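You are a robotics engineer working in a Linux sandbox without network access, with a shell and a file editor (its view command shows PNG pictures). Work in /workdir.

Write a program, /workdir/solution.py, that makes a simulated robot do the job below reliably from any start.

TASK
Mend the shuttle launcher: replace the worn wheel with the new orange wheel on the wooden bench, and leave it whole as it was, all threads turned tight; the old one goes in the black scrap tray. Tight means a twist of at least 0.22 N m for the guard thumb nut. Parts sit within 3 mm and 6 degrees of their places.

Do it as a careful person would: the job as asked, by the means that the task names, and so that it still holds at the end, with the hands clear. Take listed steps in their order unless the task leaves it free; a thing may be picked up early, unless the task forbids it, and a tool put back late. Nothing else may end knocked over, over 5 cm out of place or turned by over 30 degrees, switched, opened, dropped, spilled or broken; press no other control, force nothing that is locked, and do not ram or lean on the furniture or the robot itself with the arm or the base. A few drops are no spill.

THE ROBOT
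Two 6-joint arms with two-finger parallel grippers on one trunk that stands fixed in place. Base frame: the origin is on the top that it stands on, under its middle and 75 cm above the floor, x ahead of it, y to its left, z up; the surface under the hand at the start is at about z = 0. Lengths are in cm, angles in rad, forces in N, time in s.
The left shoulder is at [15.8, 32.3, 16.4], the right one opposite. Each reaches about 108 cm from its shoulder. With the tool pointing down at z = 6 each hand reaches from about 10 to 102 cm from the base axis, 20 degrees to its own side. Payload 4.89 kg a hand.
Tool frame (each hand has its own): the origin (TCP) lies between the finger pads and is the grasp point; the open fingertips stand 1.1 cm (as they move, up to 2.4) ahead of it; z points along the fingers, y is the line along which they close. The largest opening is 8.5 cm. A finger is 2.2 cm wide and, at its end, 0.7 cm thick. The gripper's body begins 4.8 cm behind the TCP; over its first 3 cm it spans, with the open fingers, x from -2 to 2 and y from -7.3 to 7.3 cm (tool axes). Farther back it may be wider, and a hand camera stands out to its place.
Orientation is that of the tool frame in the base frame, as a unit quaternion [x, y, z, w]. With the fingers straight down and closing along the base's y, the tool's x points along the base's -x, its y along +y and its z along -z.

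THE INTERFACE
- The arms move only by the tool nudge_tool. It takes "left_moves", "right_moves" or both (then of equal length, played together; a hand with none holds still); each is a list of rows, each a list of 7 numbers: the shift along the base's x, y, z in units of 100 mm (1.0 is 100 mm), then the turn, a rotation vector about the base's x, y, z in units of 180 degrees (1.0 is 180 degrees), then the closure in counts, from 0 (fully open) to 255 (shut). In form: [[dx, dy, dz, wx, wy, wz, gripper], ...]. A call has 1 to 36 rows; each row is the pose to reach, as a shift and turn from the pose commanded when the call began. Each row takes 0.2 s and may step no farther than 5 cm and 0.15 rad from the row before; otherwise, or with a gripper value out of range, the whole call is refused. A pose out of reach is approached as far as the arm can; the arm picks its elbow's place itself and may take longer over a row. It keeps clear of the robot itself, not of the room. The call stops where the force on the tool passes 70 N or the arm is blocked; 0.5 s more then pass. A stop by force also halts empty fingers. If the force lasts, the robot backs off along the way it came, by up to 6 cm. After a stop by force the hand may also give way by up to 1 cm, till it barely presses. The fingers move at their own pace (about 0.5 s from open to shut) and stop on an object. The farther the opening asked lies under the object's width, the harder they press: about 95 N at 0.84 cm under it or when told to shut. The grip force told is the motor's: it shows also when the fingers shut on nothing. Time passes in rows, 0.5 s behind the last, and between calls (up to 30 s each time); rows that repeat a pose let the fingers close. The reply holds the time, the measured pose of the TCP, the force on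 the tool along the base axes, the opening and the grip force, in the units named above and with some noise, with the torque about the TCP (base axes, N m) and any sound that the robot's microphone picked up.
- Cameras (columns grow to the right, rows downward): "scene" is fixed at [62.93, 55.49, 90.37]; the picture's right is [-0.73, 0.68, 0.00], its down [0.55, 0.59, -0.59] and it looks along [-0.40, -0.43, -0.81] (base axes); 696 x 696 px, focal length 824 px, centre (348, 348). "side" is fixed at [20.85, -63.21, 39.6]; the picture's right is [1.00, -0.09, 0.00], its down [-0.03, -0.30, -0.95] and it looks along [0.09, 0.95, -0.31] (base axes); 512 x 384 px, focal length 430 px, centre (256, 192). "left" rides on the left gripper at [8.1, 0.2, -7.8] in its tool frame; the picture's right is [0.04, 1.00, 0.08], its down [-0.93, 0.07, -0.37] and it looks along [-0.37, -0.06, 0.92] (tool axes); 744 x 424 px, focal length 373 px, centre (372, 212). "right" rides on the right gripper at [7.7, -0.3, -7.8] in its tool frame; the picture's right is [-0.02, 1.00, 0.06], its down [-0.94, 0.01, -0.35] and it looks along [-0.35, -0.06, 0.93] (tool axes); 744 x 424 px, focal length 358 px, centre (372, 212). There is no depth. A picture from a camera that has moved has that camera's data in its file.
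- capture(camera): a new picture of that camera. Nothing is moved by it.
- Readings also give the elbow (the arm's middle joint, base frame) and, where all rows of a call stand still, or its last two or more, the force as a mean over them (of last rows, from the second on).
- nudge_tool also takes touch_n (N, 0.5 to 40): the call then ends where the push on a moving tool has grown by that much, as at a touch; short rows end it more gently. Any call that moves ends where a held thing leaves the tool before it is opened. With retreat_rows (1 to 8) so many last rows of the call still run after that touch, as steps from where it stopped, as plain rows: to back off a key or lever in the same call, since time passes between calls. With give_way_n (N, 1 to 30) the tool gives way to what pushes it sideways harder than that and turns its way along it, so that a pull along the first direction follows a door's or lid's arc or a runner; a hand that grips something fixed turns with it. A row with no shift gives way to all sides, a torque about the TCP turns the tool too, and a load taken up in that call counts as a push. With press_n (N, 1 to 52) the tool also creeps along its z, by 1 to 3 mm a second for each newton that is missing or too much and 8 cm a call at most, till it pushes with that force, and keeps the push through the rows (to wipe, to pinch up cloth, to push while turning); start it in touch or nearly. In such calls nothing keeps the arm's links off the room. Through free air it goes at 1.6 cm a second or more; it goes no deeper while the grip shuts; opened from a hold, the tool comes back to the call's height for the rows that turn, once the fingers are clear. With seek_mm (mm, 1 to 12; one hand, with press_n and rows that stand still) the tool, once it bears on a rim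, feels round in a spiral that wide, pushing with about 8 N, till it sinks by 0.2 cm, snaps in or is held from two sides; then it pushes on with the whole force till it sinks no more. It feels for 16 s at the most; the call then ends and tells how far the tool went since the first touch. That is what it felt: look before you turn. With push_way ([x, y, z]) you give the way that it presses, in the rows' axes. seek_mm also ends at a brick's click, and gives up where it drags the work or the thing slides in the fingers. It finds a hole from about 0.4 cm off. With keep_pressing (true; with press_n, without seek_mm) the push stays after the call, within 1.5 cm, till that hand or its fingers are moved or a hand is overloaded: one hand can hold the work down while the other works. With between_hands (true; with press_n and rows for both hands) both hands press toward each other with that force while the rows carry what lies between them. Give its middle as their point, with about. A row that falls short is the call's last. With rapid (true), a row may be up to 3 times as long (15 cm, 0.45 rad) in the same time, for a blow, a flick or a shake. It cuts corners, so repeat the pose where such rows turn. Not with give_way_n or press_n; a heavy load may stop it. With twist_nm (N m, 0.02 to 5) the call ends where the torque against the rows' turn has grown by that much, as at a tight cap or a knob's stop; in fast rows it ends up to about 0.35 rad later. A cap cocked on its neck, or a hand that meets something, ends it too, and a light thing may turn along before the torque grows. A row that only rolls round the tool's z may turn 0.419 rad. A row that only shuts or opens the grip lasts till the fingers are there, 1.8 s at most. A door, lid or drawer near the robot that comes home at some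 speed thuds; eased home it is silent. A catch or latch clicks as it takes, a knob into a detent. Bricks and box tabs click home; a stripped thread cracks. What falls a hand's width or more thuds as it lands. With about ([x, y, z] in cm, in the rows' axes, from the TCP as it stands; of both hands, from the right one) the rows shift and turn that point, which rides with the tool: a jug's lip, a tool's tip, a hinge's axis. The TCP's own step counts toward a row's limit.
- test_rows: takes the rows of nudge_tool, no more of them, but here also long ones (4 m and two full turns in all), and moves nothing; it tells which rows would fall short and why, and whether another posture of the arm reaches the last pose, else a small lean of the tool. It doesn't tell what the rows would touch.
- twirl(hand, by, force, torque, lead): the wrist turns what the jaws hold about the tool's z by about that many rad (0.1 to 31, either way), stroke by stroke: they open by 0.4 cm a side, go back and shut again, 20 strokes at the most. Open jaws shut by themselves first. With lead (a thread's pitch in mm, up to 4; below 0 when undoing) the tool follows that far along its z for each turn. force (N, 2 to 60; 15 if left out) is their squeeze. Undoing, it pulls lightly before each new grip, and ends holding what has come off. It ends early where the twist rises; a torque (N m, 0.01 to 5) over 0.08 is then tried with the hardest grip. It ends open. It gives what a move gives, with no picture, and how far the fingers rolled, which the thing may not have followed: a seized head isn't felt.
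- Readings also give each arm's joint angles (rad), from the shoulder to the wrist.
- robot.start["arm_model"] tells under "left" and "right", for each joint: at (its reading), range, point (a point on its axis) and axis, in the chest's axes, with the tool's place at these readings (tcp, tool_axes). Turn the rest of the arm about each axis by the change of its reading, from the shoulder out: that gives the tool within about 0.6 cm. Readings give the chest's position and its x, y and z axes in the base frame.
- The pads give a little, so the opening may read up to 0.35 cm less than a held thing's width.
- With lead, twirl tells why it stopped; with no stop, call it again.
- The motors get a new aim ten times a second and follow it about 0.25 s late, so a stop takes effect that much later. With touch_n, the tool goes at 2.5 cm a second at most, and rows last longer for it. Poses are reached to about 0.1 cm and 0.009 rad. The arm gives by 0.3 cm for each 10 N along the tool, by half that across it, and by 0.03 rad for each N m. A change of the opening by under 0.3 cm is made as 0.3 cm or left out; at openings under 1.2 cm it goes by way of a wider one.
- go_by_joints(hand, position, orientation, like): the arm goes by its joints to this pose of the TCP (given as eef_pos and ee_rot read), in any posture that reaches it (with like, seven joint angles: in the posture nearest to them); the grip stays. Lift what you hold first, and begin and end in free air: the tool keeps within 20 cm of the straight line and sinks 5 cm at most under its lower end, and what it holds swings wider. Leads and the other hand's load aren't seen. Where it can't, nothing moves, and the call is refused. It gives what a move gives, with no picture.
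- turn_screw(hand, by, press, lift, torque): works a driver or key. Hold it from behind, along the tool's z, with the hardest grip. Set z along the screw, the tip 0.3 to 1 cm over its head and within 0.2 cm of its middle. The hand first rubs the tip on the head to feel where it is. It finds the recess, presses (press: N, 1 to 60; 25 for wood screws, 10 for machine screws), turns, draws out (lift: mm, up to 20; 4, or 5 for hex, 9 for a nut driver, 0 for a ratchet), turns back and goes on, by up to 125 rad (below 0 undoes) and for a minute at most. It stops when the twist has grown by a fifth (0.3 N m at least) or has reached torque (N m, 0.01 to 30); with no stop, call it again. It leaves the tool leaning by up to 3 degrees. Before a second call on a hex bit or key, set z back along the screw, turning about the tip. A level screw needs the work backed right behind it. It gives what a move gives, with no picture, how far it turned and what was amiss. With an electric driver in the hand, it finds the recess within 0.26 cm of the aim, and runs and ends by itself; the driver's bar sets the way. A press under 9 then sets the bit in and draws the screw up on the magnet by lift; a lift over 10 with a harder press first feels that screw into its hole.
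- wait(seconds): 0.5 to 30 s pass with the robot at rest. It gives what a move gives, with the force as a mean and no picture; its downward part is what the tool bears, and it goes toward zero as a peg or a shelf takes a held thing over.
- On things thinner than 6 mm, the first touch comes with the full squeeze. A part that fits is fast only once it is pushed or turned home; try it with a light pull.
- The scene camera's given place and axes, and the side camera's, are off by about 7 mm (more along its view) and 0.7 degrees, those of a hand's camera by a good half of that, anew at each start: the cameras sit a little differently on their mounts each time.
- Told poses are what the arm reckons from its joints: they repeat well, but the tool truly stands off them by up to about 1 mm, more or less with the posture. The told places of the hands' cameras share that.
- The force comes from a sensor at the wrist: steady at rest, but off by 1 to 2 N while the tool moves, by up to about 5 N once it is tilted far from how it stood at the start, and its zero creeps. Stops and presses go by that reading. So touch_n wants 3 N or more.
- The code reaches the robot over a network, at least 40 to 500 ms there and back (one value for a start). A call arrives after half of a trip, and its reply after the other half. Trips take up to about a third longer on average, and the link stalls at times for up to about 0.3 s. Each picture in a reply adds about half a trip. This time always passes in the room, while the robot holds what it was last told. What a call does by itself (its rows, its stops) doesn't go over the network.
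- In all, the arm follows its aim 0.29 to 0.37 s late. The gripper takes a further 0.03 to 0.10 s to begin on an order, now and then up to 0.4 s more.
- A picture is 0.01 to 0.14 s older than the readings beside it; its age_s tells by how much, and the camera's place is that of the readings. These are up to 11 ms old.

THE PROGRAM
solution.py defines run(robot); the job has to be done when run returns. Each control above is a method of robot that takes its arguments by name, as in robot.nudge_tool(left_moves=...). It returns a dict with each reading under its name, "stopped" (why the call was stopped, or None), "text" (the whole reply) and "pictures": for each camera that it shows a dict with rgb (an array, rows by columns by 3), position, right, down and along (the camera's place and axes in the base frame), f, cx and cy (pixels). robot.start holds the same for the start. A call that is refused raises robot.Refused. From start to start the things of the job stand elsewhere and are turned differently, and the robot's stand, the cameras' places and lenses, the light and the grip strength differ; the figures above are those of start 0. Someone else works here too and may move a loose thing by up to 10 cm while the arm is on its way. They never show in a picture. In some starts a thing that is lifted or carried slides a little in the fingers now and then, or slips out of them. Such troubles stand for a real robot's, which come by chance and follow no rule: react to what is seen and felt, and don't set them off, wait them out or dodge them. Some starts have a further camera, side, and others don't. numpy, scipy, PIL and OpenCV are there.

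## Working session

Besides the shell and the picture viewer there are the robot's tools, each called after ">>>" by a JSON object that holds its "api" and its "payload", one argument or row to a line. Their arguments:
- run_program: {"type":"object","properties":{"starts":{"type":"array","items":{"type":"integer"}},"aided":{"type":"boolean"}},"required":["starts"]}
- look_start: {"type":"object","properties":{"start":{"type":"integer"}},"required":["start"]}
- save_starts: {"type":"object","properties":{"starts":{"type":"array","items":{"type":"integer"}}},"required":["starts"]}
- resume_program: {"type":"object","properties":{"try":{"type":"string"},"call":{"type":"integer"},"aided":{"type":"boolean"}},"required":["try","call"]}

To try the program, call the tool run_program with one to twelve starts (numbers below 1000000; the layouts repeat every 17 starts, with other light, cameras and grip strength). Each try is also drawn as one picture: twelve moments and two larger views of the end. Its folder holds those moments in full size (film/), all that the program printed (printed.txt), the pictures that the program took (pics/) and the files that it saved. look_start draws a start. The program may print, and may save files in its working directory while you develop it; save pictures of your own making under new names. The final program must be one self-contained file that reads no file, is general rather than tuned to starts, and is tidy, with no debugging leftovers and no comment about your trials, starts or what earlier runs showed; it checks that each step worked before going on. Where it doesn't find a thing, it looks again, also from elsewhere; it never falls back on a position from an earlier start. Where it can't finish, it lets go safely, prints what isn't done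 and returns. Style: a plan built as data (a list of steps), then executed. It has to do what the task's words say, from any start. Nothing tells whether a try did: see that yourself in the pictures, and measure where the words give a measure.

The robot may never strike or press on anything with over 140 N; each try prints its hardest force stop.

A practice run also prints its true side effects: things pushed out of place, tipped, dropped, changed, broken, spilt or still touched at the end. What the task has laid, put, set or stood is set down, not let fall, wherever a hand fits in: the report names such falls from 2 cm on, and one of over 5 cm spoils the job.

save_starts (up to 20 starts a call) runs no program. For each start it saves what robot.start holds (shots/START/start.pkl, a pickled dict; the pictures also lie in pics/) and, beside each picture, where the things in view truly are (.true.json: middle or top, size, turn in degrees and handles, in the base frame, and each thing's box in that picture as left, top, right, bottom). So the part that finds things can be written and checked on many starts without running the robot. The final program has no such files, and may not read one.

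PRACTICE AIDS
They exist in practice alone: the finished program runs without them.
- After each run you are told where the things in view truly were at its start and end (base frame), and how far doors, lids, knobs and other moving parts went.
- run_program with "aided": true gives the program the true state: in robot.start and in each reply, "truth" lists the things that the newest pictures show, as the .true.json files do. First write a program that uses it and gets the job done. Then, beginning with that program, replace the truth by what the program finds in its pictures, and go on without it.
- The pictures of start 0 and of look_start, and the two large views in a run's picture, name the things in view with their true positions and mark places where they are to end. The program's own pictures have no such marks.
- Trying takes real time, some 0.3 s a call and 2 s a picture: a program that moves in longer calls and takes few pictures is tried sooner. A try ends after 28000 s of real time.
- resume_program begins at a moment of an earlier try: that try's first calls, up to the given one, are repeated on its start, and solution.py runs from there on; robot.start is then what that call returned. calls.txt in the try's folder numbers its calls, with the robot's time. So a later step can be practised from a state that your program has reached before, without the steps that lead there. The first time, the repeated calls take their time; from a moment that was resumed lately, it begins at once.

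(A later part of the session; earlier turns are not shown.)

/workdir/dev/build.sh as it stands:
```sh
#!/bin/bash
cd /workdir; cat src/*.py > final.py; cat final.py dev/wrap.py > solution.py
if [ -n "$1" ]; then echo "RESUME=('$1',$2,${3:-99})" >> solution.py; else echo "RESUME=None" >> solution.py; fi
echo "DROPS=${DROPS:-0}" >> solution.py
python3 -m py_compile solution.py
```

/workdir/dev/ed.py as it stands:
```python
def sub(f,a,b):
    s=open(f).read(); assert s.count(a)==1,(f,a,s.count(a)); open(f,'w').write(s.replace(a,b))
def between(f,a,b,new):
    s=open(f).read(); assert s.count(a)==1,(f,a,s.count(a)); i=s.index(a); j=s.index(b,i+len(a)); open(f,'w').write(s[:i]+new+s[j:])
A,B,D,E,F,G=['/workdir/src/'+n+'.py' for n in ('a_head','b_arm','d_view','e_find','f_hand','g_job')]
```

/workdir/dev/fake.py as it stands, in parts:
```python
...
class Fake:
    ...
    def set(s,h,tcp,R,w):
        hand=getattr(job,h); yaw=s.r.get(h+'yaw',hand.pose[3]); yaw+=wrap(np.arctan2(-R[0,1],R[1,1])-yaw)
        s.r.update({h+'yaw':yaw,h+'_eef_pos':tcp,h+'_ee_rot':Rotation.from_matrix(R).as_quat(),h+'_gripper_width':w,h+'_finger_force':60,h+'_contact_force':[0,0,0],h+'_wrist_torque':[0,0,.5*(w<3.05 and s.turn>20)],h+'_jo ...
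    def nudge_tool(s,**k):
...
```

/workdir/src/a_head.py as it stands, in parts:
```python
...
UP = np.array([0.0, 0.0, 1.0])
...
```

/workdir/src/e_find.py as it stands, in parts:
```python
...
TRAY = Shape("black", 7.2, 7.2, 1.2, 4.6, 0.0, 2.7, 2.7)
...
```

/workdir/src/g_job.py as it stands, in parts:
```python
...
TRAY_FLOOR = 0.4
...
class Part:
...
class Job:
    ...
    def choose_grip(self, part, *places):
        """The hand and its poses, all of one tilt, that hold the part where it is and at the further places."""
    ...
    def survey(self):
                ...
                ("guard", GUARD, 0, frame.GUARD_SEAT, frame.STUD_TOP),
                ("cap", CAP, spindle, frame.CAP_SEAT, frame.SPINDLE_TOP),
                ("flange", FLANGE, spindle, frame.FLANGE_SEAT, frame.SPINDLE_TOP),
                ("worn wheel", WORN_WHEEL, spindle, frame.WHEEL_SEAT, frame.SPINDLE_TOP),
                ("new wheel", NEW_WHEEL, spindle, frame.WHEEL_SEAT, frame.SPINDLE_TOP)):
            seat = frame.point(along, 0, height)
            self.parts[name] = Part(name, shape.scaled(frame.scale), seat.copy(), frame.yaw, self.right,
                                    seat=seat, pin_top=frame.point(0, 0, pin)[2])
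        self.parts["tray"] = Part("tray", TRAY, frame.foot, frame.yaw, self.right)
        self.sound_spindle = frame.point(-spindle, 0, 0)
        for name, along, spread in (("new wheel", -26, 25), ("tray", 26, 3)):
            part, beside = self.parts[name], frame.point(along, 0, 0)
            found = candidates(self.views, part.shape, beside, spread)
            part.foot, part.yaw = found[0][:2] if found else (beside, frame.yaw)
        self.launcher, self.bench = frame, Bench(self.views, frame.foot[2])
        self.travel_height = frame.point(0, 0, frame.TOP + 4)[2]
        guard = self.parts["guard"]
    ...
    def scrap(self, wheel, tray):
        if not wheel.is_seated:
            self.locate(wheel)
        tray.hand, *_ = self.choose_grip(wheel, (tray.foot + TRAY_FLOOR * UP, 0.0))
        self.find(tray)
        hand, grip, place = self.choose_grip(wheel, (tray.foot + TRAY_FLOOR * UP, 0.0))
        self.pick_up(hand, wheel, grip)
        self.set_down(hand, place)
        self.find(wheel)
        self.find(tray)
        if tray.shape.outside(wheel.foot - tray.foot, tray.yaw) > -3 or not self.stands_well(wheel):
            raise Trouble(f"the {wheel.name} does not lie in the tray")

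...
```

```bash
cd /workdir && python3 - <<'E'
import sys; sys.path.insert(0,'dev')
from ed import *
sub(G,'''        tray.hand, *_ = self.choose_grip(wheel, (tray.foot + TRAY_FLOOR * UP, 0.0))
''','')
sub(G,'''Part("tray", TRAY, frame.foot, frame.yaw, self.right)''','''Part("tray", TRAY, frame.foot, frame.yaw, self.left if frame.foot[1] > 25 else self.right)''')
E
dev/build.sh; (python3 dev/fake.py runs/025_start4 0 0; python3 dev/fake.py runs/025_start12 0 0; python3 dev/fake.py runs/023_start26 0 0) > /tmp/f1 2>&1 & (python3 dev/fake.py runs/025_start31 0 0;  python3 dev/fake.py runs/025_start30 1 0.4) > /tmp/f2 2>&1; wait; cut -c1-150 /tmp/f1 /tmp/f2
```

```text
screw on right nut: the right nut does not get tight
screw on right nut: the right nut does not get tight
screw on right nut: the right nut does not get tight
screw on right nut: the right nut does not get tight
screw on right nut: the right nut does not get tight
screw on right nut: the right nut does not get tight
screw on right nut: the right nut does not get tight
screw on right nut: the right nut does not get tight
screw on right nut False 2256 19 6 (array([-0. , -0. ,  0.3]), np.float64(1.0))
[-7.4  26.   64.   -1.57  0.  ] [29.02 31.66 11.55 -0.79  0.  ] None [4.42]
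runs/025_start4 END False 2256 19
screw on right nut: the right nut does not get tight
screw on right nut: the right nut does not get tight
screw on right nut: the right nut does not get tight
screw on right nut: the right nut does not get tight
screw on right nut: the right nut does not get tight
screw on right nut: the right nut does not get tight
screw on right nut: the right nut does not get tight
screw on right nut: the right nut does not get tight
screw on right nut False 2228 19 5 (array([-0. , -0. ,  0.3]), np.float64(1.0))
[-7.4  26.   64.   -1.57  0.  ] [24.42 -1.44 11.14 -1.05  0.  ] None [4.42]
runs/025_start12 END False 2228 19
runs/023_start26 END True 438 13
runs/025_start31 END True 446 13
unscrew right nut True 42 1 1 (array([0.  , 0.01, 0.  ]), np.float64(1.0))
unscrew left nut True 83 2 1 (array([-0.01,  0.  ,  0.  ]), np.float64(1.0))
  DROP guard [34.15  5.52 -0.31] 0.3
take off guard: the guard slipped out of the fingers
   put right right [-0. -0.  1.]
take off guard True 161 18 30 (array([-0.01, -0.01,  0.  ]), np.float64(1.0))
  DROP cap [38.26 40.92 -0.31] 0.5
take off cap: the cap slipped out of the fingers
   put right right [-0.16  0.01  0.99]
take off cap True 230 28 5 (array([-0., -0., -0.]), np.float64(1.0))
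take off flange True 257 28 0 (array([-0.,  0.,  0.]), np.float64(1.0))
  DROP worn wheel [43.73 64.09 -0.31] 0.0
scrap worn wheel: the worn wheel slipped out of the fingers
scrap worn wheel True 342 47 8 (array([-0.,  0., -0.]), np.float64(1.0))
  DROP new wheel [39.79 37.99 -0.31] 0.0
fit new wheel: the new wheel slipped out of the fingers
fit new wheel: no hand reaches the new wheel
   put right right [-0.  0.  1.]
fit new wheel True 475 70 8 (array([ 0. ,  0. , -0.5]), np.float64(1.0))
  DROP flange [38.65 28.41 -0.31] 0.0
fit flange: the flange slipped out of the fingers
fit flange True 542 83 4 (array([0.01, 0.  , 0.3 ]), np.float64(1.0))
fit cap True 586 88 3 (array([ 0.01,  0.  , -0.5 ]), np.float64(1.0))
press home cap True 595 88 0 (array([0., 0., 0.]), np.float64(1.0))
fit guard True 638 93 10 (array([-0. , -0. , -0.5]), np.float64(1.0))
  DROP right nut [32.66 15.96 -0.31] 1.5707963267948966
screw on right nut: the right nut slipped out of the fingers
   put right right [-0.38  0.32 -0.87]
screw on right nut True 773 103 6 (array([-0. ,  0. ,  0.3]), np.float64(1.0))
  DROP left nut [49.44 53.9  -0.31] 0.5
screw on left nut: the left nut slipped out of the fingers
screw on left nut True 920 130 19 (array([ 0.2 , -0.39,  0.97]), np.float64(0.88))
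stand clear True 924 130 0 None
runs/025_start30 END True 924 130
```

```bash
cd /workdir && sed -i 's/w<3.05 and/w<3.3 and/' dev/fake.py && dev/build.sh && tail -2 solution.py
```

```text
RESUME=None
DROPS=0
```

>>> {"api": "run_program", "payload": {
  "starts": [35,40,43,44,99,38,46,49,39,45,47,34],
  "aided": true
}}

```text
start 35: the program ran to its end; ended at 1164 s after 463 calls; force stops 0; side effects: none; picture: runs/026_start35/film.png
truly, at the start (base frame, cm): wheel guard middle [25.7, 43.5, 10.6], turned -89.0 degrees; orange wheel middle [20.6, 22.9, 1.2], turned -36.0 degrees; wheel flange middle [25.6, 49.1, 6.5], turned -89.0 degrees; orange wheel middle [25.8, 37.9, 4.3], turned -89.0 degrees; wheel flange middle [25.8, 37.9, 6.5], turned -89.0 degrees; guard thumb nut middle [25.5, 56.9, 10.7], turned -89.0 degrees; guard thumb nut middle [26.0, 30.1, 10.7], turned -89.0 degrees; worn wheel middle [25.6, 49.1, 4.3], turned -89.0 degrees; black scrap tray top [24.2, 70.0, -0.3], turned -90.0 degrees; hand wheel middle [42.6, 1.0, 0.8], turned 129.0 degrees; thread spool middle [28.0, 8.9, 2.2], turned 96.0 degrees; spool cap middle [31.3, -0.9, 0.2], turned 53.0 degrees; bronze ring middle [35.1, -5.7, -0.2], turned 110.0 degrees; scrap tray middle [24.2, 70.0, 0.7], turned -90.0 degrees; spool seat middle [25.2, -4.8, -0.1], turned 64.0 degrees; cork chuck middle [45.2, -15.4, 0.8], turned 67.0 degrees
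truly, at the end (base frame, cm): wheel guard middle [25.7, 43.5, 10.6], turned -89.0 degrees; orange wheel middle [25.6, 49.1, 4.3], turned -49.0 degrees; wheel flange middle [25.6, 49.1, 6.5], turned -90.0 degrees; orange wheel middle [25.8, 37.9, 4.3], turned -89.0 degrees; wheel flange middle [25.8, 37.9, 6.5], turned -89.0 degrees; spindle cap middle [25.6, 49.1, 7.8], turned -93.0 degrees; guard thumb nut middle [25.5, 56.9, 10.7], turned -3.0 degrees; guard thumb nut middle [26.0, 30.1, 10.7], turned 171.0 degrees; worn wheel middle [24.2, 70.9, 1.5], turned 51.0 degrees; black scrap tray top [24.2, 70.0, -0.3], turned -90.0 degrees; bronze ring middle [35.1, -5.7, -0.2], turned 110.0 degrees; cork chuck middle [45.2, -15.4, 0.8], turned 67.0 degrees; spool seat middle [25.2, -4.8, -0.1], turned 64.0 degrees; spool cap middle [31.3, -0.9, 0.2], turned 53.0 degrees; hand wheel middle [42.6, 1.0, 0.8], turned 129.0 degrees; thread spool middle [28.0, 8.9, 2.2], turned 96.0 degrees
screw on right nut: the right nut slipped out of the fingers
The launcher is mended.

start 40: the program ran to its end; ended at 884 s after 362 calls; force stops 0; side effects: none; picture: runs/026_start40/film.png
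truly, at the start (base frame, cm): wheel guard middle [23.3, 9.1, 11.4], turned -92.0 degrees; orange wheel middle [23.5, 15.0, 4.8], turned -92.0 degrees; orange wheel middle [22.9, -15.1, 1.5], turned -48.0 degrees; guard thumb nut middle [23.8, 23.1, 11.5], turned -92.0 degrees; guard thumb nut middle [22.8, -4.9, 11.5], turned -92.0 degrees; worn wheel middle [23.1, 3.2, 4.8], turned -92.0 degrees; black scrap tray top [26.0, 35.6, 0.0], turned -79.0 degrees; leaflet middle [51.7, 10.8, 13.8], turned -85.0 degrees; light switch rocker middle [74.0, 57.4, 43.9], turned to 7.0 degrees (shut -7.0, open 7.0); scrap tray middle [26.0, 35.6, 1.0], turned -79.0 degrees
truly, at the end (base frame, cm): wheel guard middle [23.3, 9.2, 11.4], turned -92.0 degrees; orange wheel middle [23.5, 15.0, 4.8], turned -92.0 degrees; orange wheel middle [23.1, 3.3, 4.8], turned -69.0 degrees; wheel flange middle [23.2, 3.2, 7.1], turned -135.0 degrees; guard thumb nut middle [23.8, 23.1, 11.5], turned -71.0 degrees; guard thumb nut middle [22.8, -4.9, 11.5], turned -60.0 degrees; worn wheel middle [26.1, 35.5, 1.9], turned -92.0 degrees; black scrap tray top [26.0, 35.6, 0.0], turned -79.0 degrees; thread spool middle [24.0, -27.4, 2.3], turned 64.0 degrees; spool cap middle [31.8, -29.0, 0.4], turned 61.0 degrees; leaflet middle [51.7, 10.8, 13.8], turned -85.0 degrees
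truly, parts that move: light switch rocker turns from -7 (shut) to 7 (open) degrees: 7 at the start, 7 to 7 on the way, 7 at the end
take off guard: the guard slipped out of the fingers
The launcher is mended.

start 43: the program ran to its end; ended at 1161 s after 448 calls; force stops 0; side effects: none; picture: runs/026_start43/film.png
truly, at the start (base frame, cm): wheel guard middle [23.4, 40.4, 10.9], turned -85.0 degrees; orange wheel middle [22.9, 46.1, 4.5], turned -85.0 degrees; wheel flange middle [22.9, 46.1, 6.8], turned -85.0 degrees; orange wheel middle [3.3, 19.2, 1.3], turned -11.0 degrees; wheel flange middle [23.9, 34.7, 6.8], turned -85.0 degrees; spindle cap middle [22.9, 46.1, 8.1], turned -85.0 degrees; guard thumb nut middle [22.2, 54.0, 11.1], turned -85.0 degrees; spindle cap middle [23.9, 34.7, 8.1], turned -85.0 degrees; guard thumb nut middle [24.6, 26.8, 11.1], turned -85.0 degrees; worn wheel middle [23.9, 34.7, 4.5], turned -85.0 degrees; black scrap tray top [22.5, 67.6, -0.2], turned -73.0 degrees; thread spool middle [27.8, 6.7, 2.4], turned 137.0 degrees; spool cap middle [33.2, 8.5, 0.2], turned 103.0 degrees; hand wheel middle [43.3, 1.9, 1.0], turned 144.0 degrees; bronze ring middle [32.1, -3.2, -0.2], turned 137.0 degrees; scrap tray middle [22.5, 67.6, 0.8], turned -73.0 degrees
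truly, at the end (base frame, cm): wheel guard middle [23.4, 40.5, 10.9], turned -85.0 degrees; orange wheel middle [22.9, 46.1, 4.5], turned -85.0 degrees; wheel flange middle [22.9, 46.1, 6.8], turned -85.0 degrees; orange wheel middle [23.9, 34.8, 4.5], turned -51.0 degrees; wheel flange middle [23.9, 34.8, 6.8], turned -85.0 degrees; spindle cap middle [22.9, 46.1, 8.1], turned -85.0 degrees; guard thumb nut middle [22.2, 54.0, 11.1], turned -105.0 degrees; spindle cap middle [23.9, 34.7, 8.1], turned 44.0 degrees; guard thumb nut middle [24.6, 26.8, 11.1], turned -10.0 degrees; worn wheel middle [22.5, 67.6, 1.7], turned -135.0 degrees; black scrap tray top [22.5, 67.6, -0.2], turned -73.0 degrees; cork chuck middle [40.8, -17.3, 0.8], turned 71.0 degrees; spool seat middle [26.4, -5.3, -0.1], turned 71.0 degrees; bronze ring middle [32.1, -3.2, -0.2], turned 137.0 degrees; thread spool middle [27.8, 6.7, 2.4], turned 137.0 degrees; hand wheel middle [43.3, 1.9, 1.0], turned 144.0 degrees
The launcher is mended.

start 44: the program ran to its end; ended at 1083 s after 379 calls; force stops 0; side effects: none; picture: runs/026_start44/film.png
truly, at the start (base frame, cm): wheel guard middle [26.3, 31.1, 10.1], turned -89.0 degrees; orange wheel middle [33.7, 6.8, 0.9], turned -44.0 degrees; wheel flange middle [26.1, 36.6, 6.1], turned -89.0 degrees; orange wheel middle [26.4, 25.6, 4.0], turned -89.0 degrees; wheel flange middle [26.4, 25.6, 6.1], turned -89.0 degrees; guard thumb nut middle [26.0, 44.2, 10.2], turned -89.0 degrees; guard thumb nut middle [26.5, 18.0, 10.2], turned -89.0 degrees; worn wheel middle [26.1, 36.6, 4.0], turned -89.0 degrees; black scrap tray top [26.6, 58.3, -0.5], turned -79.0 degrees; leaflet middle [54.5, 27.8, 12.0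], turned -90.0 degrees; light switch rocker middle [74.2, 82.0, 43.4], turned to 7.0 degrees (shut -7.0, open 7.0); spool cap middle [36.9, -3.0, -0.1], turned 90.0 degrees; hand wheel middle [42.3, -9.2, 0.6], turned 83.0 degrees; thread spool middle [28.9, -3.6, 1.8], turned 33.0 degrees; bronze ring middle [34.1, -14.3, -0.4], turned 88.0 degrees
truly, at the end (base frame, cm): wheel guard middle [26.2, 31.2, 10.1], turned -89.0 degrees; orange wheel middle [26.2, 36.6, 4.0], turned -54.0 degrees; wheel flange middle [26.1, 36.6, 6.1], turned -110.0 degrees; orange wheel middle [26.4, 25.6, 4.0], turned -89.0 degrees; wheel flange middle [26.4, 25.6, 6.1], turned -89.0 degrees; spindle cap middle [26.1, 36.6, 7.4], turned 108.0 degrees; guard thumb nut middle [26.0, 44.2, 10.2], turned -16.0 degrees; guard thumb nut middle [26.5, 18.0, 10.2], turned 132.0 degrees; worn wheel middle [26.6, 58.3, 1.3], turned -39.0 degrees; black scrap tray top [26.6, 58.3, -0.5], turned -79.0 degrees; thread spool middle [28.9, -3.6, 1.8], turned 33.0 degrees; bronze ring middle [34.1, -14.3, -0.4], turned 88.0 degrees; spool seat middle [25.5, -18.3, -0.3], turned 50.0 degrees; hand wheel middle [42.3, -9.2, 0.6], turned 83.0 degrees; spool cap middle [36.9, -3.0, -0.1], turned 90.0 degrees; cork chuck middle [42.5, -22.0, 0.4], turned 96.0 degrees
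truly, parts that move: light switch rocker turns from -7 (shut) to 7 (open) degrees: 7 at the start, 7 to 7 on the way, 7 at the end
The launcher is mended.

start 99: the program ran to its end; ended at 1094 s after 488 calls; force stops 0; side effects: none; picture: runs/026_start99/film.png
truly, at the start (base frame, cm): wheel guard middle [22.3, 41.2, 10.0], turned -84.0 degrees; orange wheel middle [21.8, 46.4, 4.1], turned -84.0 degrees; wheel flange middle [21.8, 46.4, 6.2], turned -84.0 degrees; orange wheel middle [14.7, 15.0, 1.2], turned -13.0 degrees; wheel flange middle [22.8, 36.0, 6.2], turned -84.0 degrees; spindle cap middle [21.8, 46.4, 7.4], turned -84.0 degrees; guard thumb nut middle [21.0, 53.6, 10.1], turned -84.0 degrees; spindle cap middle [22.8, 36.0, 7.4], turned -84.0 degrees; guard thumb nut middle [23.5, 28.7, 10.1], turned -84.0 degrees; worn wheel middle [22.8, 36.0, 4.1], turned -84.0 degrees; black scrap tray top [17.8, 68.4, -0.1], turned -89.0 degrees; leaflet middle [47.1, 34.7, 13.0], turned -72.0 degrees; thread spool middle [27.4, 0.9, 2.1], turned 81.0 degrees; spool cap middle [34.4, 5.1, 0.2], turned 72.0 degrees; hand wheel middle [44.6, -2.1, 1.1], turned 55.0 degrees; bronze ring middle [32.4, -6.6, -0.1], turned 99.0 degrees
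truly, at the end (base frame, cm): wheel guard middle [22.2, 41.2, 10.0], turned -85.0 degrees; orange wheel middle [21.8, 46.4, 4.1], turned -84.0 degrees; wheel flange middle [21.8, 46.4, 6.2], turned -84.0 degrees; orange wheel middle [22.8, 36.0, 4.1], turned -53.0 degrees; wheel flange middle [22.8, 36.0, 6.2], turned 165.0 degrees; spindle cap middle [21.8, 46.4, 7.4], turned -84.0 degrees; guard thumb nut middle [21.0, 53.6, 10.1], turned -65.0 degrees; spindle cap middle [22.8, 36.0, 7.4], turned 176.0 degrees; guard thumb nut middle [23.5, 28.7, 10.1], turned 70.0 degrees; worn wheel middle [17.8, 68.5, 1.6], turned 26.0 degrees; black scrap tray top [17.9, 68.5, -0.1], turned -89.0 degrees; bronze ring middle [32.4, -6.6, -0.1], turned 99.0 degrees; thread spool middle [27.4, 0.9, 2.1], turned 81.0 degrees; spool seat middle [23.9, -8.6, 0.0], turned 77.0 degrees; cork chuck middle [41.9, -19.9, 0.8], turned 141.0 degrees; hand wheel middle [44.6, -2.1, 1.1], turned 55.0 degrees
The launcher is mended.

start 38: the program ran to its end; ended at 998 s after 363 calls; force stops 0; side effects: none; picture: runs/026_start38/film.png
truly, at the start (base frame, cm): wheel guard middle [29.7, 46.0, 12.0], turned -93.0 degrees; orange wheel middle [30.0, 19.8, 1.8], turned 123.0 degrees; wheel flange middle [29.9, 52.1, 7.6], turned -93.0 degrees; orange wheel middle [29.4, 40.0, 5.3], turned -93.0 degrees; wheel flange middle [29.4, 40.0, 7.6], turned -93.0 degrees; spindle cap middle [29.9, 52.1, 9.0], turned -93.0 degrees; guard thumb nut middle [30.3, 60.5, 12.2], turned -93.0 degrees; guard thumb nut middle [29.0, 31.6, 12.2], turned -93.0 degrees; worn wheel middle [29.9, 52.1, 5.3], turned -93.0 degrees; black scrap tray top [31.4, 71.7, 0.3],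 turned -84.0 degrees; hand wheel middle [42.9, 4.0, 1.5], turned 122.0 degrees; cork chuck middle [43.5, -8.5, 1.2], turned 144.0 degrees; thread spool middle [29.1, 5.2, 2.7], turned 98.0 degrees; spool cap middle [34.2, 7.8, 0.6], turned 98.0 degrees; bronze ring middle [34.3, -3.2, 0.3], turned 105.0 degrees; scrap tray middle [31.4, 71.7, 1.3], turned -84.0 degrees
truly, at the end (base frame, cm): wheel guard middle [29.6, 46.1, 12.0], turned -92.0 degrees; orange wheel middle [30.0, 52.0, 5.3], turned 83.0 degrees; wheel flange middle [29.9, 52.0, 7.6], turned -14.0 degrees; orange wheel middle [29.4, 40.0, 5.3], turned -93.0 degrees; wheel flange middle [29.4, 40.0, 7.6], turned -93.0 degrees; spindle cap middle [29.9, 52.1, 9.0], turned 28.0 degrees; guard thumb nut middle [30.3, 60.5, 12.2], turned 21.0 degrees; guard thumb nut middle [29.0, 31.6, 12.2], turned -170.0 degrees; worn wheel middle [31.5, 71.6, 2.2], turned -148.0 degrees; black scrap tray top [31.4, 71.7, 0.3], turned -84.0 degrees; bronze ring middle [34.3, -3.2, 0.3], turned 105.0 degrees; cork chuck middle [43.5, -8.5, 1.2], turned 144.0 degrees; spool seat middle [24.0, -2.9, 0.4], turned 78.0 degrees; thread spool middle [29.1, 5.2, 2.7], turned 98.0 degrees; hand wheel middle [42.9, 4.0, 1.5], turned 122.0 degrees; spool cap middle [34.2, 7.8, 0.6], turned 98.0 degrees
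The launcher is mended.

start 46: the program ran to its end; ended at 761 s after 321 calls; force stops 0; side effects: none; picture: runs/026_start46/film.png
truly, at the start (base frame, cm): wheel guard middle [23.4, 12.4, 11.4], turned -86.0 degrees; orange wheel middle [24.8, -12.3, 1.6], turned -133.0 degrees; wheel flange middle [23.0, 18.2, 7.2], turned -86.0 degrees; orange wheel middle [23.8, 6.6, 4.9], turned -86.0 degrees; wheel flange middle [23.8, 6.6, 7.2], turned -86.0 degrees; spindle cap middle [23.0, 18.2, 8.5], turned -86.0 degrees; guard thumb nut middle [22.4, 26.2, 11.5], turned -86.0 degrees; spindle cap middle [23.8, 6.6, 8.5], turned -86.0 degrees; guard thumb nut middle [24.4, -1.4, 11.5], turned -86.0 degrees; worn wheel middle [23.0, 18.2, 4.9], turned -86.0 degrees; black scrap tray top [23.6, 39.3, 0.2], turned -95.0 degrees; leaflet middle [46.0, 16.0, 12.3], turned -96.0 degrees; scrap tray middle [23.6, 39.3, 1.2], turned -95.0 degrees
truly, at the end (base frame, cm): wheel guard middle [23.4, 12.5, 11.4], turned -86.0 degrees; orange wheel middle [23.0, 18.2, 4.9], turned -132.0 degrees; wheel flange middle [23.0, 18.2, 7.2], turned 15.0 degrees; orange wheel middle [23.8, 6.6, 4.9], turned -86.0 degrees; wheel flange middle [23.8, 6.6, 7.2], turned -86.0 degrees; spindle cap middle [23.0, 18.2, 8.5], turned 88.0 degrees; guard thumb nut middle [22.4, 26.2, 11.5], turned -30.0 degrees; spindle cap middle [23.8, 6.6, 8.5], turned -86.0 degrees; guard thumb nut middle [24.4, -1.4, 11.5], turned -83.0 degrees; worn wheel middle [23.7, 39.3, 2.0], turned -86.0 degrees; black scrap tray top [23.6, 39.3, 0.2], turned -95.0 degrees; thread spool middle [26.8, -23.2, 2.5], turned 54.0 degrees; spool cap middle [33.9, -20.8, 0.5], turned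 145.0 degrees; bronze ring middle [32.6, -30.1, 0.1], turned 121.0 degrees; hand wheel middle [46.0, -31.2, 1.3], turned 49.0 degrees; spool seat middle [27.2, -37.5, 0.3], turned 113.0 degrees
take off flange: the flange slipped out of the fingers
fit new wheel: the fingers did not close on the new wheel
The launcher is mended.

start 49: the program ran to its end; ended at 860 s after 355 calls; force stops 0; side effects: none; picture: runs/026_start49/film.png
truly, at the start (base frame, cm): wheel guard middle [29.8, 32.0, 11.1], turned -94.0 degrees; orange wheel middle [30.2, 37.8, 4.6], turned -94.0 degrees; wheel flange middle [30.2, 37.8, 6.9], turned -94.0 degrees; orange wheel middle [22.8, 8.1, 1.3], turned -152.0 degrees; wheel flange middle [29.4, 26.2, 6.9], turned -94.0 degrees; spindle cap middle [30.2, 37.8, 8.2], turned -94.0 degrees; guard thumb nut middle [30.7, 45.9, 11.3], turned -94.0 degrees; spindle cap middle [29.4, 26.2, 8.2], turned -94.0 degrees; guard thumb nut middle [28.9, 18.1, 11.3], turned -94.0 degrees; worn wheel middle [29.4, 26.2, 4.6], turned -94.0 degrees; black scrap tray top [28.7, 58.5, -0.1], turned -110.0 degrees; thread spool middle [28.2, -4.5, 2.3], turned 97.0 degrees; spool cap middle [38.3, -4.6, 0.3], turned 135.0 degrees; leaflet middle [52.1, 24.7, 12.5], turned -107.0 degrees; bronze ring middle [31.7, -11.0, -0.1], turned 115.0 degrees; hand wheel middle [38.7, -17.4, 1.0], turned 94.0 degrees
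truly, at the end (base frame, cm): wheel guard middle [29.8, 32.0, 11.1], turned -94.0 degrees; orange wheel middle [30.2, 37.8, 4.6], turned -94.0 degrees; wheel flange middle [30.2, 37.8, 6.9], turned -94.0 degrees; orange wheel middle [29.4, 26.2, 4.6], turned -173.0 degrees; wheel flange middle [29.4, 26.2, 6.9], turned -144.0 degrees; spindle cap middle [30.2, 37.8, 8.2], turned -94.0 degrees; guard thumb nut middle [30.7, 45.9, 11.3], turned 33.0 degrees; spindle cap middle [29.4, 26.2, 8.2], turned 86.0 degrees; guard thumb nut middle [28.9, 18.1, 11.3], turned -157.0 degrees; worn wheel middle [28.5, 58.6, 1.7], turned -113.0 degrees; black scrap tray top [28.7, 58.5, -0.1], turned -110.0 degrees; thread spool middle [28.2, -4.5, 2.3], turned 97.0 degrees; bronze ring middle [31.7, -11.0, -0.1], turned 115.0 degrees; hand wheel middle [38.7, -17.4, 1.0], turned 94.0 degrees; spool seat middle [23.0, -18.2, 0.0], turned 74.0 degrees; spool cap middle [38.3, -4.6, 0.3], turned 135.0 degrees
The launcher is mended.

start 39: the program ran to its end; ended at 938 s after 425 calls; force stops 0; side effects: none; picture: runs/026_start39/film.png
truly, at the start (base frame, cm): wheel guard middle [23.8, 38.2, 10.8], turned -93.0 degrees; orange wheel middle [9.2, 17.2, 1.6], turned 147.0 degrees; wheel flange middle [24.1, 43.7, 6.8], turned -93.0 degrees; orange wheel middle [23.5, 32.7, 4.7], turned -93.0 degrees; wheel flange middle [23.5, 32.7, 6.8], turned -93.0 degrees; spindle cap middle [24.1, 43.7, 8.1], turned -93.0 degrees; guard thumb nut middle [24.5, 51.3, 11.0], turned -93.0 degrees; spindle cap middle [23.5, 32.7, 8.1], turned -93.0 degrees; guard thumb nut middle [23.1, 25.1, 11.0], turned -93.0 degrees; worn wheel middle [24.1, 43.7,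 4.7], turned -93.0 degrees; black scrap tray top [23.5, 65.1, 0.2], turned -75.0 degrees; leaflet middle [49.4, 32.6, 12.2], turned -82.0 degrees; hand wheel middle [37.5, -2.0, 1.4], turned 65.0 degrees; scrap tray middle [23.5, 65.1, 1.2], turned -75.0 degrees; spool cap middle [29.6, 0.8, 0.6], turned 110.0 degrees; thread spool middle [24.1, 5.3, 2.4], turned 32.0 degrees
truly, at the end (base frame, cm): wheel guard middle [30.5, 12.0, 1.2], turned -23.0 degrees; orange wheel middle [24.1, 43.7, 4.7], turned 128.0 degrees; wheel flange middle [24.1, 43.7, 6.8], turned -91.0 degrees; orange wheel middle [23.5, 32.7, 4.7], turned -93.0 degrees; wheel flange middle [23.5, 32.7, 6.8], turned -93.0 degrees; spindle cap middle [24.1, 43.7, 8.2], turned -78.0 degrees; guard thumb nut middle [12.5, -1.5, 0.6], turned -137.0 degrees; spindle cap middle [23.5, 32.7, 8.1], turned -93.0 degrees; guard thumb nut middle [35.1, 19.5, 0.6], turned -99.0 degrees; worn wheel middle [23.6, 65.1, 2.0], turned -123.0 degrees; black scrap tray top [23.5, 65.1, 0.2], turned -75.0 degrees; scrap tray middle [23.5, 65.1, 1.2], turned -75.0 degrees; leaflet middle [49.4, 32.6, 12.2], turned -82.0 degrees; thread spool middle [24.1, 5.3, 2.4], turned 32.0 degrees
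press home cap: the cap did not snap home
press home cap: the cap did not snap home
press home cap: the cap did not snap home
press home cap: the cap did not snap home
press home cap: the cap did not snap home
press home cap: the cap did not snap home
press home cap: the cap did not snap home
press home cap: the cap did not snap home
Not done: press home cap, fit guard, screw on right nut, screw on left nut, stand clear

start 45: the program ran to its end; ended at 1252 s after 514 calls; force stops 0; side effects: none; picture: runs/026_start45/film.png
truly, at the start (base frame, cm): wheel guard middle [23.3, 38.8, 10.8], turned -92.0 degrees; orange wheel middle [23.6, 44.6, 4.3], turned -92.0 degrees; wheel flange middle [23.6, 44.6, 6.5], turned -92.0 degrees; orange wheel middle [21.5, 11.6, 0.9], turned -68.0 degrees; wheel flange middle [23.1, 32.9, 6.5], turned -92.0 degrees; spindle cap middle [23.6, 44.6, 7.9], turned -92.0 degrees; guard thumb nut middle [23.9, 52.8, 11.0], turned -92.0 degrees; spindle cap middle [23.1, 32.9, 7.9], turned -92.0 degrees; guard thumb nut middle [22.7, 24.8, 11.0], turned -92.0 degrees; worn wheel middle [23.1, 32.9, 4.3], turned -92.0 degrees; black scrap tray top [22.8, 64.9, -0.6], turned -89.0 degrees; leaflet middle [47.9, 34.3, 11.6], turned -110.0 degrees; spool cap middle [30.7, 0.8, -0.2], turned 63.0 degrees; hand wheel middle [38.5, -8.1, 0.6], turned 126.0 degrees; thread spool middle [21.0, 1.8, 1.9], turned 87.0 degrees; bronze ring middle [27.1, -7.4, -0.5], turned 91.0 degrees
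truly, at the end (base frame, cm): wheel guard middle [23.2, 38.9, 10.8], turned -92.0 degrees; orange wheel middle [23.6, 44.6, 4.3], turned -92.0 degrees; wheel flange middle [23.6, 44.6, 6.5], turned -92.0 degrees; orange wheel middle [23.1, 33.0, 4.3], turned -98.0 degrees; wheel flange middle [23.1, 32.9, 6.5], turned -3.0 degrees; spindle cap middle [23.6, 44.6, 7.9], turned -92.0 degrees; guard thumb nut middle [23.9, 52.8, 11.0], turned -69.0 degrees; spindle cap middle [23.1, 32.9, 7.9], turned -92.0 degrees; guard thumb nut middle [22.7, 24.8, 11.0], turned 8.0 degrees; worn wheel middle [22.8, 64.8, 1.3], turned -23.0 degrees; black scrap tray top [22.8, 64.9, -0.6], turned -89.0 degrees; hand wheel middle [38.5, -8.1, 0.6], turned 126.0 degrees; bronze ring middle [27.1, -7.4, -0.5], turned 91.0 degrees; cork chuck middle [38.0, -23.9, 0.5], turned 136.0 degrees; spool seat middle [19.7, -9.7, -0.4], turned 83.0 degrees; leaflet middle [51.8, -32.4, 11.6], turned -97.0 degrees
The launcher is mended.

start 47: the program ran to its end; ended at 1174 s after 453 calls; force stops 0; side effects: none; picture: runs/026_start47/film.png
truly, at the start (base frame, cm): wheel guard middle [24.3, 33.9, 10.2], turned -86.0 degrees; orange wheel middle [19.8, 9.6, 1.3], turned 115.0 degrees; wheel flange middle [24.0, 39.2, 6.4], turned -86.0 degrees; orange wheel middle [24.7, 28.5, 4.3], turned -86.0 degrees; wheel flange middle [24.7, 28.5, 6.4], turned -86.0 degrees; guard thumb nut middle [23.5, 46.5, 10.3], turned -86.0 degrees; guard thumb nut middle [25.2, 21.2, 10.3], turned -86.0 degrees; worn wheel middle [24.0, 39.2, 4.3], turned -86.0 degrees; black scrap tray top [24.8, 58.4, 0.0], turned -98.0 degrees; scrap tray middle [24.8, 58.4, 0.9],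 turned -98.0 degrees; leaflet middle [52.2, 26.8, 12.7], turned -99.0 degrees; thread spool middle [29.2, -6.7, 2.4], turned 123.0 degrees; spool cap middle [36.8, -6.4, 0.3], turned 136.0 degrees; hand wheel middle [43.2, -11.8, 1.1], turned 82.0 degrees; bronze ring middle [35.2, -16.3, 0.0], turned 136.0 degrees; spool seat middle [28.0, -13.7, 0.1], turned 64.0 degrees
truly, at the end (base frame, cm): wheel guard middle [24.3, 33.9, 10.2], turned -87.0 degrees; orange wheel middle [24.0, 39.2, 4.3], turned 95.0 degrees; wheel flange middle [24.0, 39.2, 6.4], turned -86.0 degrees; orange wheel middle [24.7, 28.5, 4.3], turned -86.0 degrees; wheel flange middle [24.7, 28.5, 6.4], turned -86.0 degrees; spindle cap middle [24.0, 39.2, 7.6], turned -66.0 degrees; guard thumb nut middle [23.5, 46.5, 10.3], turned -51.0 degrees; guard thumb nut middle [25.2, 21.2, 10.3], turned -65.0 degrees; worn wheel middle [24.8, 58.4, 1.7], turned -66.0 degrees; black scrap tray top [24.8, 58.4, 0.0], turned -98.0 degrees; thread spool middle [29.2, -6.7, 2.4], turned 123.0 degrees; spool seat middle [28.0, -13.7, 0.1], turned 64.0 degrees; bronze ring middle [35.2, -16.3, 0.0], turned 136.0 degrees; spool cap middle [36.8, -6.4, 0.3], turned 136.0 degrees; hand wheel middle [43.2, -11.8, 1.1], turned 82.0 degrees; cork chuck middle [45.7, -19.6, 0.8], turned 106.0 degrees
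The launcher is mended.

start 34: the program ran to its end; ended at 861 s after 365 calls; force stops 0; side effects: none; picture: runs/026_start34/film.png
truly, at the start (base frame, cm): wheel guard middle [27.6, 12.0, 11.6], turned -92.0 degrees; orange wheel middle [21.5, -10.5, 1.8], turned 129.0 degrees; orange wheel middle [27.4, 6.2, 5.1], turned -92.0 degrees; wheel flange middle [27.4, 6.2, 7.4], turned -92.0 degrees; guard thumb nut middle [28.2, 25.8, 11.7], turned -92.0 degrees; guard thumb nut middle [27.1, -1.8, 11.7], turned -92.0 degrees; worn wheel middle [27.9, 17.8, 5.1], turned -92.0 degrees; black scrap tray top [26.1, 37.2, 0.4], turned -90.0 degrees; leaflet middle [60.3, 20.2, 12.5], turned -79.0 degrees; scrap tray middle [26.1, 37.2, 1.4], turned -90.0 degrees; light switch rocker middle [78.5, 60.1, 44.3], turned to 7.0 degrees (shut -7.0, open 7.0); thread spool middle [28.1, -23.6, 2.6], turned 106.0 degrees
truly, at the end (base frame, cm): wheel guard middle [27.6, 12.0, 11.6], turned -92.0 degrees; orange wheel middle [27.9, 17.8, 5.1], turned 139.0 degrees; orange wheel middle [27.4, 6.2, 5.1], turned -92.0 degrees; wheel flange middle [27.4, 6.2, 7.4], turned -92.0 degrees; guard thumb nut middle [28.2, 25.8, 11.7], turned -134.0 degrees; guard thumb nut middle [27.1, -1.8, 11.7], turned 116.0 degrees; worn wheel middle [26.2, 37.2, 2.2], turned -92.0 degrees; black scrap tray top [26.1, 37.2, 0.4], turned -90.0 degrees; thread spool middle [28.1, -23.6, 2.6], turned 106.0 degrees; spool cap middle [35.4, -26.4, 0.8], turned 80.0 degrees; bronze ring middle [31.8, -33.2, 0.4], turned 81.0 degrees; hand wheel middle [43.5, -31.1, 1.5], turned 93.0 degrees
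truly, parts that move: light switch rocker turns from -7 (shut) to 7 (open) degrees: 7 at the start, 7 to 7 on the way, 7 at the end
unscrew right nut: the right nut slipped out of the fingers
The launcher is mended.
```

```bash
cd /workdir && cp -r src bak/src3; python3 dev/sum.py 026 | cut -c1-200; cat dev/tq.py; python3 dev/tq.py 026; awk '/=== fit cap/,/!!!/' runs/026_start39/log.txt | tail -24 | cut -c1-210; awk '/=== take off cap/,/=== take off fl/' runs/026_start39/log.txt | grep "pick_up" | tail -3 | cut -c1-200
```

```text
# 026_start34 layout 0 === end real 673 cpu 27 seeks 1 notseen 0
    60 t=139 R _nu2<set_down<unscrew n=9 touch_n=6 p=33.46,-11.99,4.66 a=120.0,0.1 w=0.0/70 [right nut off 0.24,-0.41,-4.37 yaw 45.0 tilt 0] stopped in row 4: the held thing left the tool
# 026_start35 layout 1 === end real 865 cpu 35 seeks 0 notseen 1
    293 t=698 R _nu2<travel<start_thread n=7  p=27.66,25.38,15.87 a=46.2,-0.2 w=0.0/23 [right nut off 15.24,-5.48,-16.06 yaw -167.0 tilt 174] heard: thud | stopped in row 4: the held thing left the to
# 026_start38 layout 4 === end real 785 cpu 20 seeks 0 notseen 2
# 026_start39 layout 5 === end real 765 cpu 18 seeks 0 notseen 0
# 026_start40 layout 6 === end real 733 cpu 33 seeks 2 notseen 0
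    122 t=292 R _nu2<rise<pick_up n=2  p=23.29,8.96,17.18 a=87.7,-0.2 w=0.0/45 [guard off 0.01,0.14,-6.14 yaw -92.0 tilt 1] stopped in row 2: the held thing left the tool
# 026_start43 layout 9 === end real 883 cpu 21 seeks 1 notseen 0
# 026_start44 layout 10 === end real 816 cpu 19 seeks 0 notseen 0
# 026_start45 layout 11 === end real 934 cpu 19 seeks 1 notseen 0
# 026_start46 layout 12 === end real 651 cpu 22 seeks 0 notseen 0
    134 t=317 R _nu2<set_down<take_off n=5  p=9.54,25.51,5.21 a=150.0,0.3 w=0.0/31 [flange off 0.06,-0.01,-5.43 yaw 26.0 tilt 0] stopped in row 5: the held thing left the tool
       SEEN new wheel 27.59,-13.16,-0.25 shift 2.92,-0.80 [new wheel off 0.11,0.06,0.00 yaw -131.0 tilt 0]
# 026_start47 layout 13 === end real 929 cpu 19 seeks 0 notseen 0
# 026_start49 layout 15 === end real 708 cpu 21 seeks 1 notseen 0
# 026_start99 layout 14 === end real 847 cpu 19 seeks 1 notseen 0
import sys,glob,re
for d in sorted(glob.glob(f'/workdir/runs/{sys.argv[1]}*'),key=lambda d:int(d.split('start')[1])):
    s=open(d+'/log.txt').read(); o=[]
    for sec in s.split('=== '):
        L=sec.split('\n')
        if sec.startswith('unscrew'): o.append('un%d'%sum('holds_fast' in l and 'n=3' in l for l in L))
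        if sec.startswith('press'): o.append('snap'+str([re.search(r'F=\S+,(\S+)',l)[1] for l in L if 'snap' in l and 'F=' in l]))
        if sec.startswith('screw on'):
            c=[l for l in L if 'Tz=' in l]; r=[k for k,l in enumerate(c) if 'release' in l]
            if r: o.append(c[-1].split()[2]+re.search(r'a=\S+,(\S+)',c[-1])[1]+' '+' '.join(re.search(r'Tz=(\S+)',l)[1]+'/'+re.search(r'w=\S+/(\d+)',l)[1] for l in c[r[-1]-4:r[-1]+1]))
    print(d.split('start')[1],' | '.join(o))
34 un7 | un7 | snap['23.5'] | R-0.1 0.02/31 -0.01/31 0.72/33 0.69/34 0.0/0 | R0.1 0.01/0 0.0/39 0.58/39 0.61/39 0.0/0
35 un7 | un20 | snap['22.3'] | R0.2 0.24/30 0.29/30 0.38/29 0.41/29 -0.04/0 | L29.8 0.45/31 0.29/31 0.14/0 0.47/32 0.14/0
38 un8 | un8 | snap['38.6'] | R-0.2 0.2/73 0.22/69 0.67/68 0.58/69 0.04/0 | L-0.1 0.36/71 0.36/71 0.54/71 0.58/72 -0.01/0
39 un7 | un28 | snap[]
40 un8 | un8 | snap[] | R0.2 0.33/30 0.28/30 0.44/54 0.58/52 0.0/0 | R0.1 0.02/27 0.41/30 0.18/28 0.4/54 -0.01/0
43 un6 | un28 | snap['39.3'] | R0.3 0.13/42 0.31/41 0.47/41 0.52/42 -0.02/0 | L45.0 0.25/43 0.33/41 0.63/42 0.48/42 0.04/0
44 un7 | un17 | snap['51.4'] | R0.0 0.04/33 0.49/35 0.37/37 0.5/85 0.02/0 | R-10.2 0.01/0 0.05/36 0.52/85 0.5/84 0.01/0
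45 un8 | un38 | snap['22.9'] | R-0.1 0.03/32 0.01/31 0.63/32 0.51/29 0.0/0 | R-34.9 0.14/62 0.58/62 -0.28/0 0.85/76 -0.29/0
46 un6 | un6 | snap['39.0'] | R0.0 0.28/32 0.25/29 0.53/41 0.56/41 -0.02/0 | R0.1 0.27/33 0.19/40 0.38/39 0.52/39 -0.01/0
47 un8 | un24 | snap['22.9'] | R0.2 0.21/45 0.17/36 0.44/58 0.52/59 0.04/0 | R-20.2 0.23/46 0.35/46 0.56/60 0.42/59 -0.01/0
49 un8 | un8 | snap['23.2'] | R-0.2 0.14/42 0.33/41 0.48/41 0.58/41 0.0/0 | L-0.0 0.16/42 0.07/40 0.41/40 0.5/41 -0.01/0
99 un7 | un36 | snap[] | R-0.0 0.0/0 0.53/31 0.35/30 0.63/61 0.0/0 | L44.8 0.09/30 0.06/0 0.54/27 0.59/27 0.03/0
290 t=671 R _nu2<feel_down<reach_round n=10 touch_n=4 p=36.47,27.02,0.27 a=0.0,9.9 F=-0.3,0.5,0.1 Tz=0.03 w=3.93/0  
291 t=672 R _nu2<grip<pick_up n=1  p=36.47,27.02,0.28 a=0.0,9.9 F=0.0,0.3,0.8 Tz=0.04 w=2.31/85  
292 t=675 R _nu2<rise<pick_up n=8  p=36.49,27.04,16.14 a=0.0,9.9 F=-0.1,0.6,-0.3 Tz=0.01 w=2.31/84 [cap off 0.01,-0.04,-0.07 yaw -23.0 tilt 0] 
293 t=678 R _nu2<travel<slip_over_pin n=10  p=24.13,43.67,16.14 a=-59.7,9.9 F=-0.1,0.2,0.1 Tz=-0.01 w=2.31/84 [cap off -0.03,0.03,-0.17 yaw -83.0 tilt 0] 
294 t=679 R _nu2<go_straight<slip_over_pin n=4  p=24.11,43.72,9.78 a=-60.2,9.9 F=-0.1,0.3,0.5 Tz=-0.01 w=2.31/85 [cap off -0.01,-0.02,-0.11 yaw -83.0 tilt 0] 
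295 t=682 R _nu2<feel_down<slip_over_pin n=14 touch_n=4 p=24.12,43.74,7.81 a=-60.2,9.9 F=-0.3,0.4,0.8 Tz=0.0 w=2.31/84 [cap off -0.02,-0.04,-0.14 yaw -83.0 tilt 0] stopped in row 13: TOUCH
296 t=684 R _nu2<release<fit n=1  p=24.12,43.74,7.81 a=-60.2,9.9 F=-0.3,0.1,0.4 Tz=-0.01 w=3.76/0  
297 t=686 R _nu2<rise<fit n=5  p=24.11,43.76,16.16 a=-60.2,10.0 F=-0.1,0.4,-0.4 Tz=-0.03 w=3.76/0  
=== press home cap after call 297 real 559 cpu 16
298 t=687 R _nu2<travel<press_home n=2  p=24.10,43.77,16.16 a=-60.2,10.0 F=0.0,0.4,-0.4 Tz=-0.03 w=0.0/68  
299 t=688 R _nu2<go_straight<press_home n=4  p=24.11,43.72,9.76 a=-60.2,10.0 F=-0.4,0.1,0.5 Tz=0.02 w=0.0/68  
300 t=691 R _nu2<feel_down<press_home n=7 touch_n=4 p=24.12,43.72,9.06 a=-59.7,10.0 F=-0.1,0.4,1.5 Tz=0.02 w=0.0/75  stopped in row 7: TOUCH
301 t=693 R _nu2<press_home n=10 press_n=25 p=24.22,43.66,8.88 a=-59.6,9.8 F=-1.2,-5.7,22.4 Tz=0.02 w=0.0/75  
302 t=696 R _nu2<press_home n=10 press_n=40 p=24.22,43.65,8.85 a=-59.6,10.0 F=-3.9,-7.9,39.0 Tz=0.02 w=0.0/75  
303 t=699 R _nu2<press_home n=10 press_n=52 p=24.22,43.65,8.84 a=-59.6,10.0 F=-5.2,-10.7,51.3 Tz=0.03 w=0.0/75  
304 t=701 R _nu2<press_home n=5  p=24.23,43.66,8.84 a=-59.5,10.1 F=-6.1,-11.5,56.3 Tz=0.01 w=0.0/74  
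305 t=704 R _nu2<press_home n=10 press_n=2 p=24.21,43.62,9.04 a=-59.5,10.0 F=-1.1,-1.0,8.9 Tz=0.0 w=0.0/67  
306 t=705 R _nu2<rise<press_home n=4  p=24.18,43.59,16.12 a=-59.6,10.1 F=-0.2,0.6,-0.1 Tz=0.0 w=0.0/68  
307 t=707 R _nu2<travel<reach_round n=2  p=24.09,43.66,16.10 a=-60.1,10.0 F=-0.2,0.7,0.0 Tz=-0.01 w=3.88/0  
308 t=708 R _nu2<go_straight<reach_round n=4  p=24.09,43.66,9.44 a=-60.1,10.1 F=-0.5,0.7,0.6 Tz=0.0 w=3.88/0  
309 t=711 R _nu2<feel_down<reach_round n=10 touch_n=4 p=24.10,43.67,7.59 a=-60.1,10.0 F=-0.4,0.6,0.1 Tz=-0.01 w=3.88/0  
310 t=713 R _nu2<grip<press_home n=1  p=24.09,43.65,7.62 a=-60.0,10.2 F=-0.6,0.6,2.6 Tz=-0.01 w=2.31/84  
311 t=714 R _nu2<holds_fast<press_home n=3  p=24.09,43.65,8.00 a=-60.0,10.2 F=-0.4,0.3,-0.2 Tz=-0.02 w=2.31/85  
!!! press home cap: the cap did not snap home
210 t=493 R _nu2<grip<pick_up n=1  p=24.09,43.69,7.65 a=-60.0,9.8 F=0.1,0.2,1.0 Tz=0.0 w=2.31/84  
211 t=495 R _nu2<pick_up<take_off n=8  p=24.09,43.74,10.12 a=-59.9,9.9 F=-0.1,0.5,0.3 Tz=0.01 w=2.31/85 [cap off 0.01,-0.04,-0.05 yaw -93.0 tilt 0] heard: pop
212 t=497 R _nu2<rise<pick_up n=4  p=24.09,43.72,16.09 a=-59.9,9.8 F=0.0,0.5,-0.2 Tz=-0.01 w=2.31/85 [cap off 0.01,-0.02,-0.12 yaw -93.0 tilt 0] 
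```

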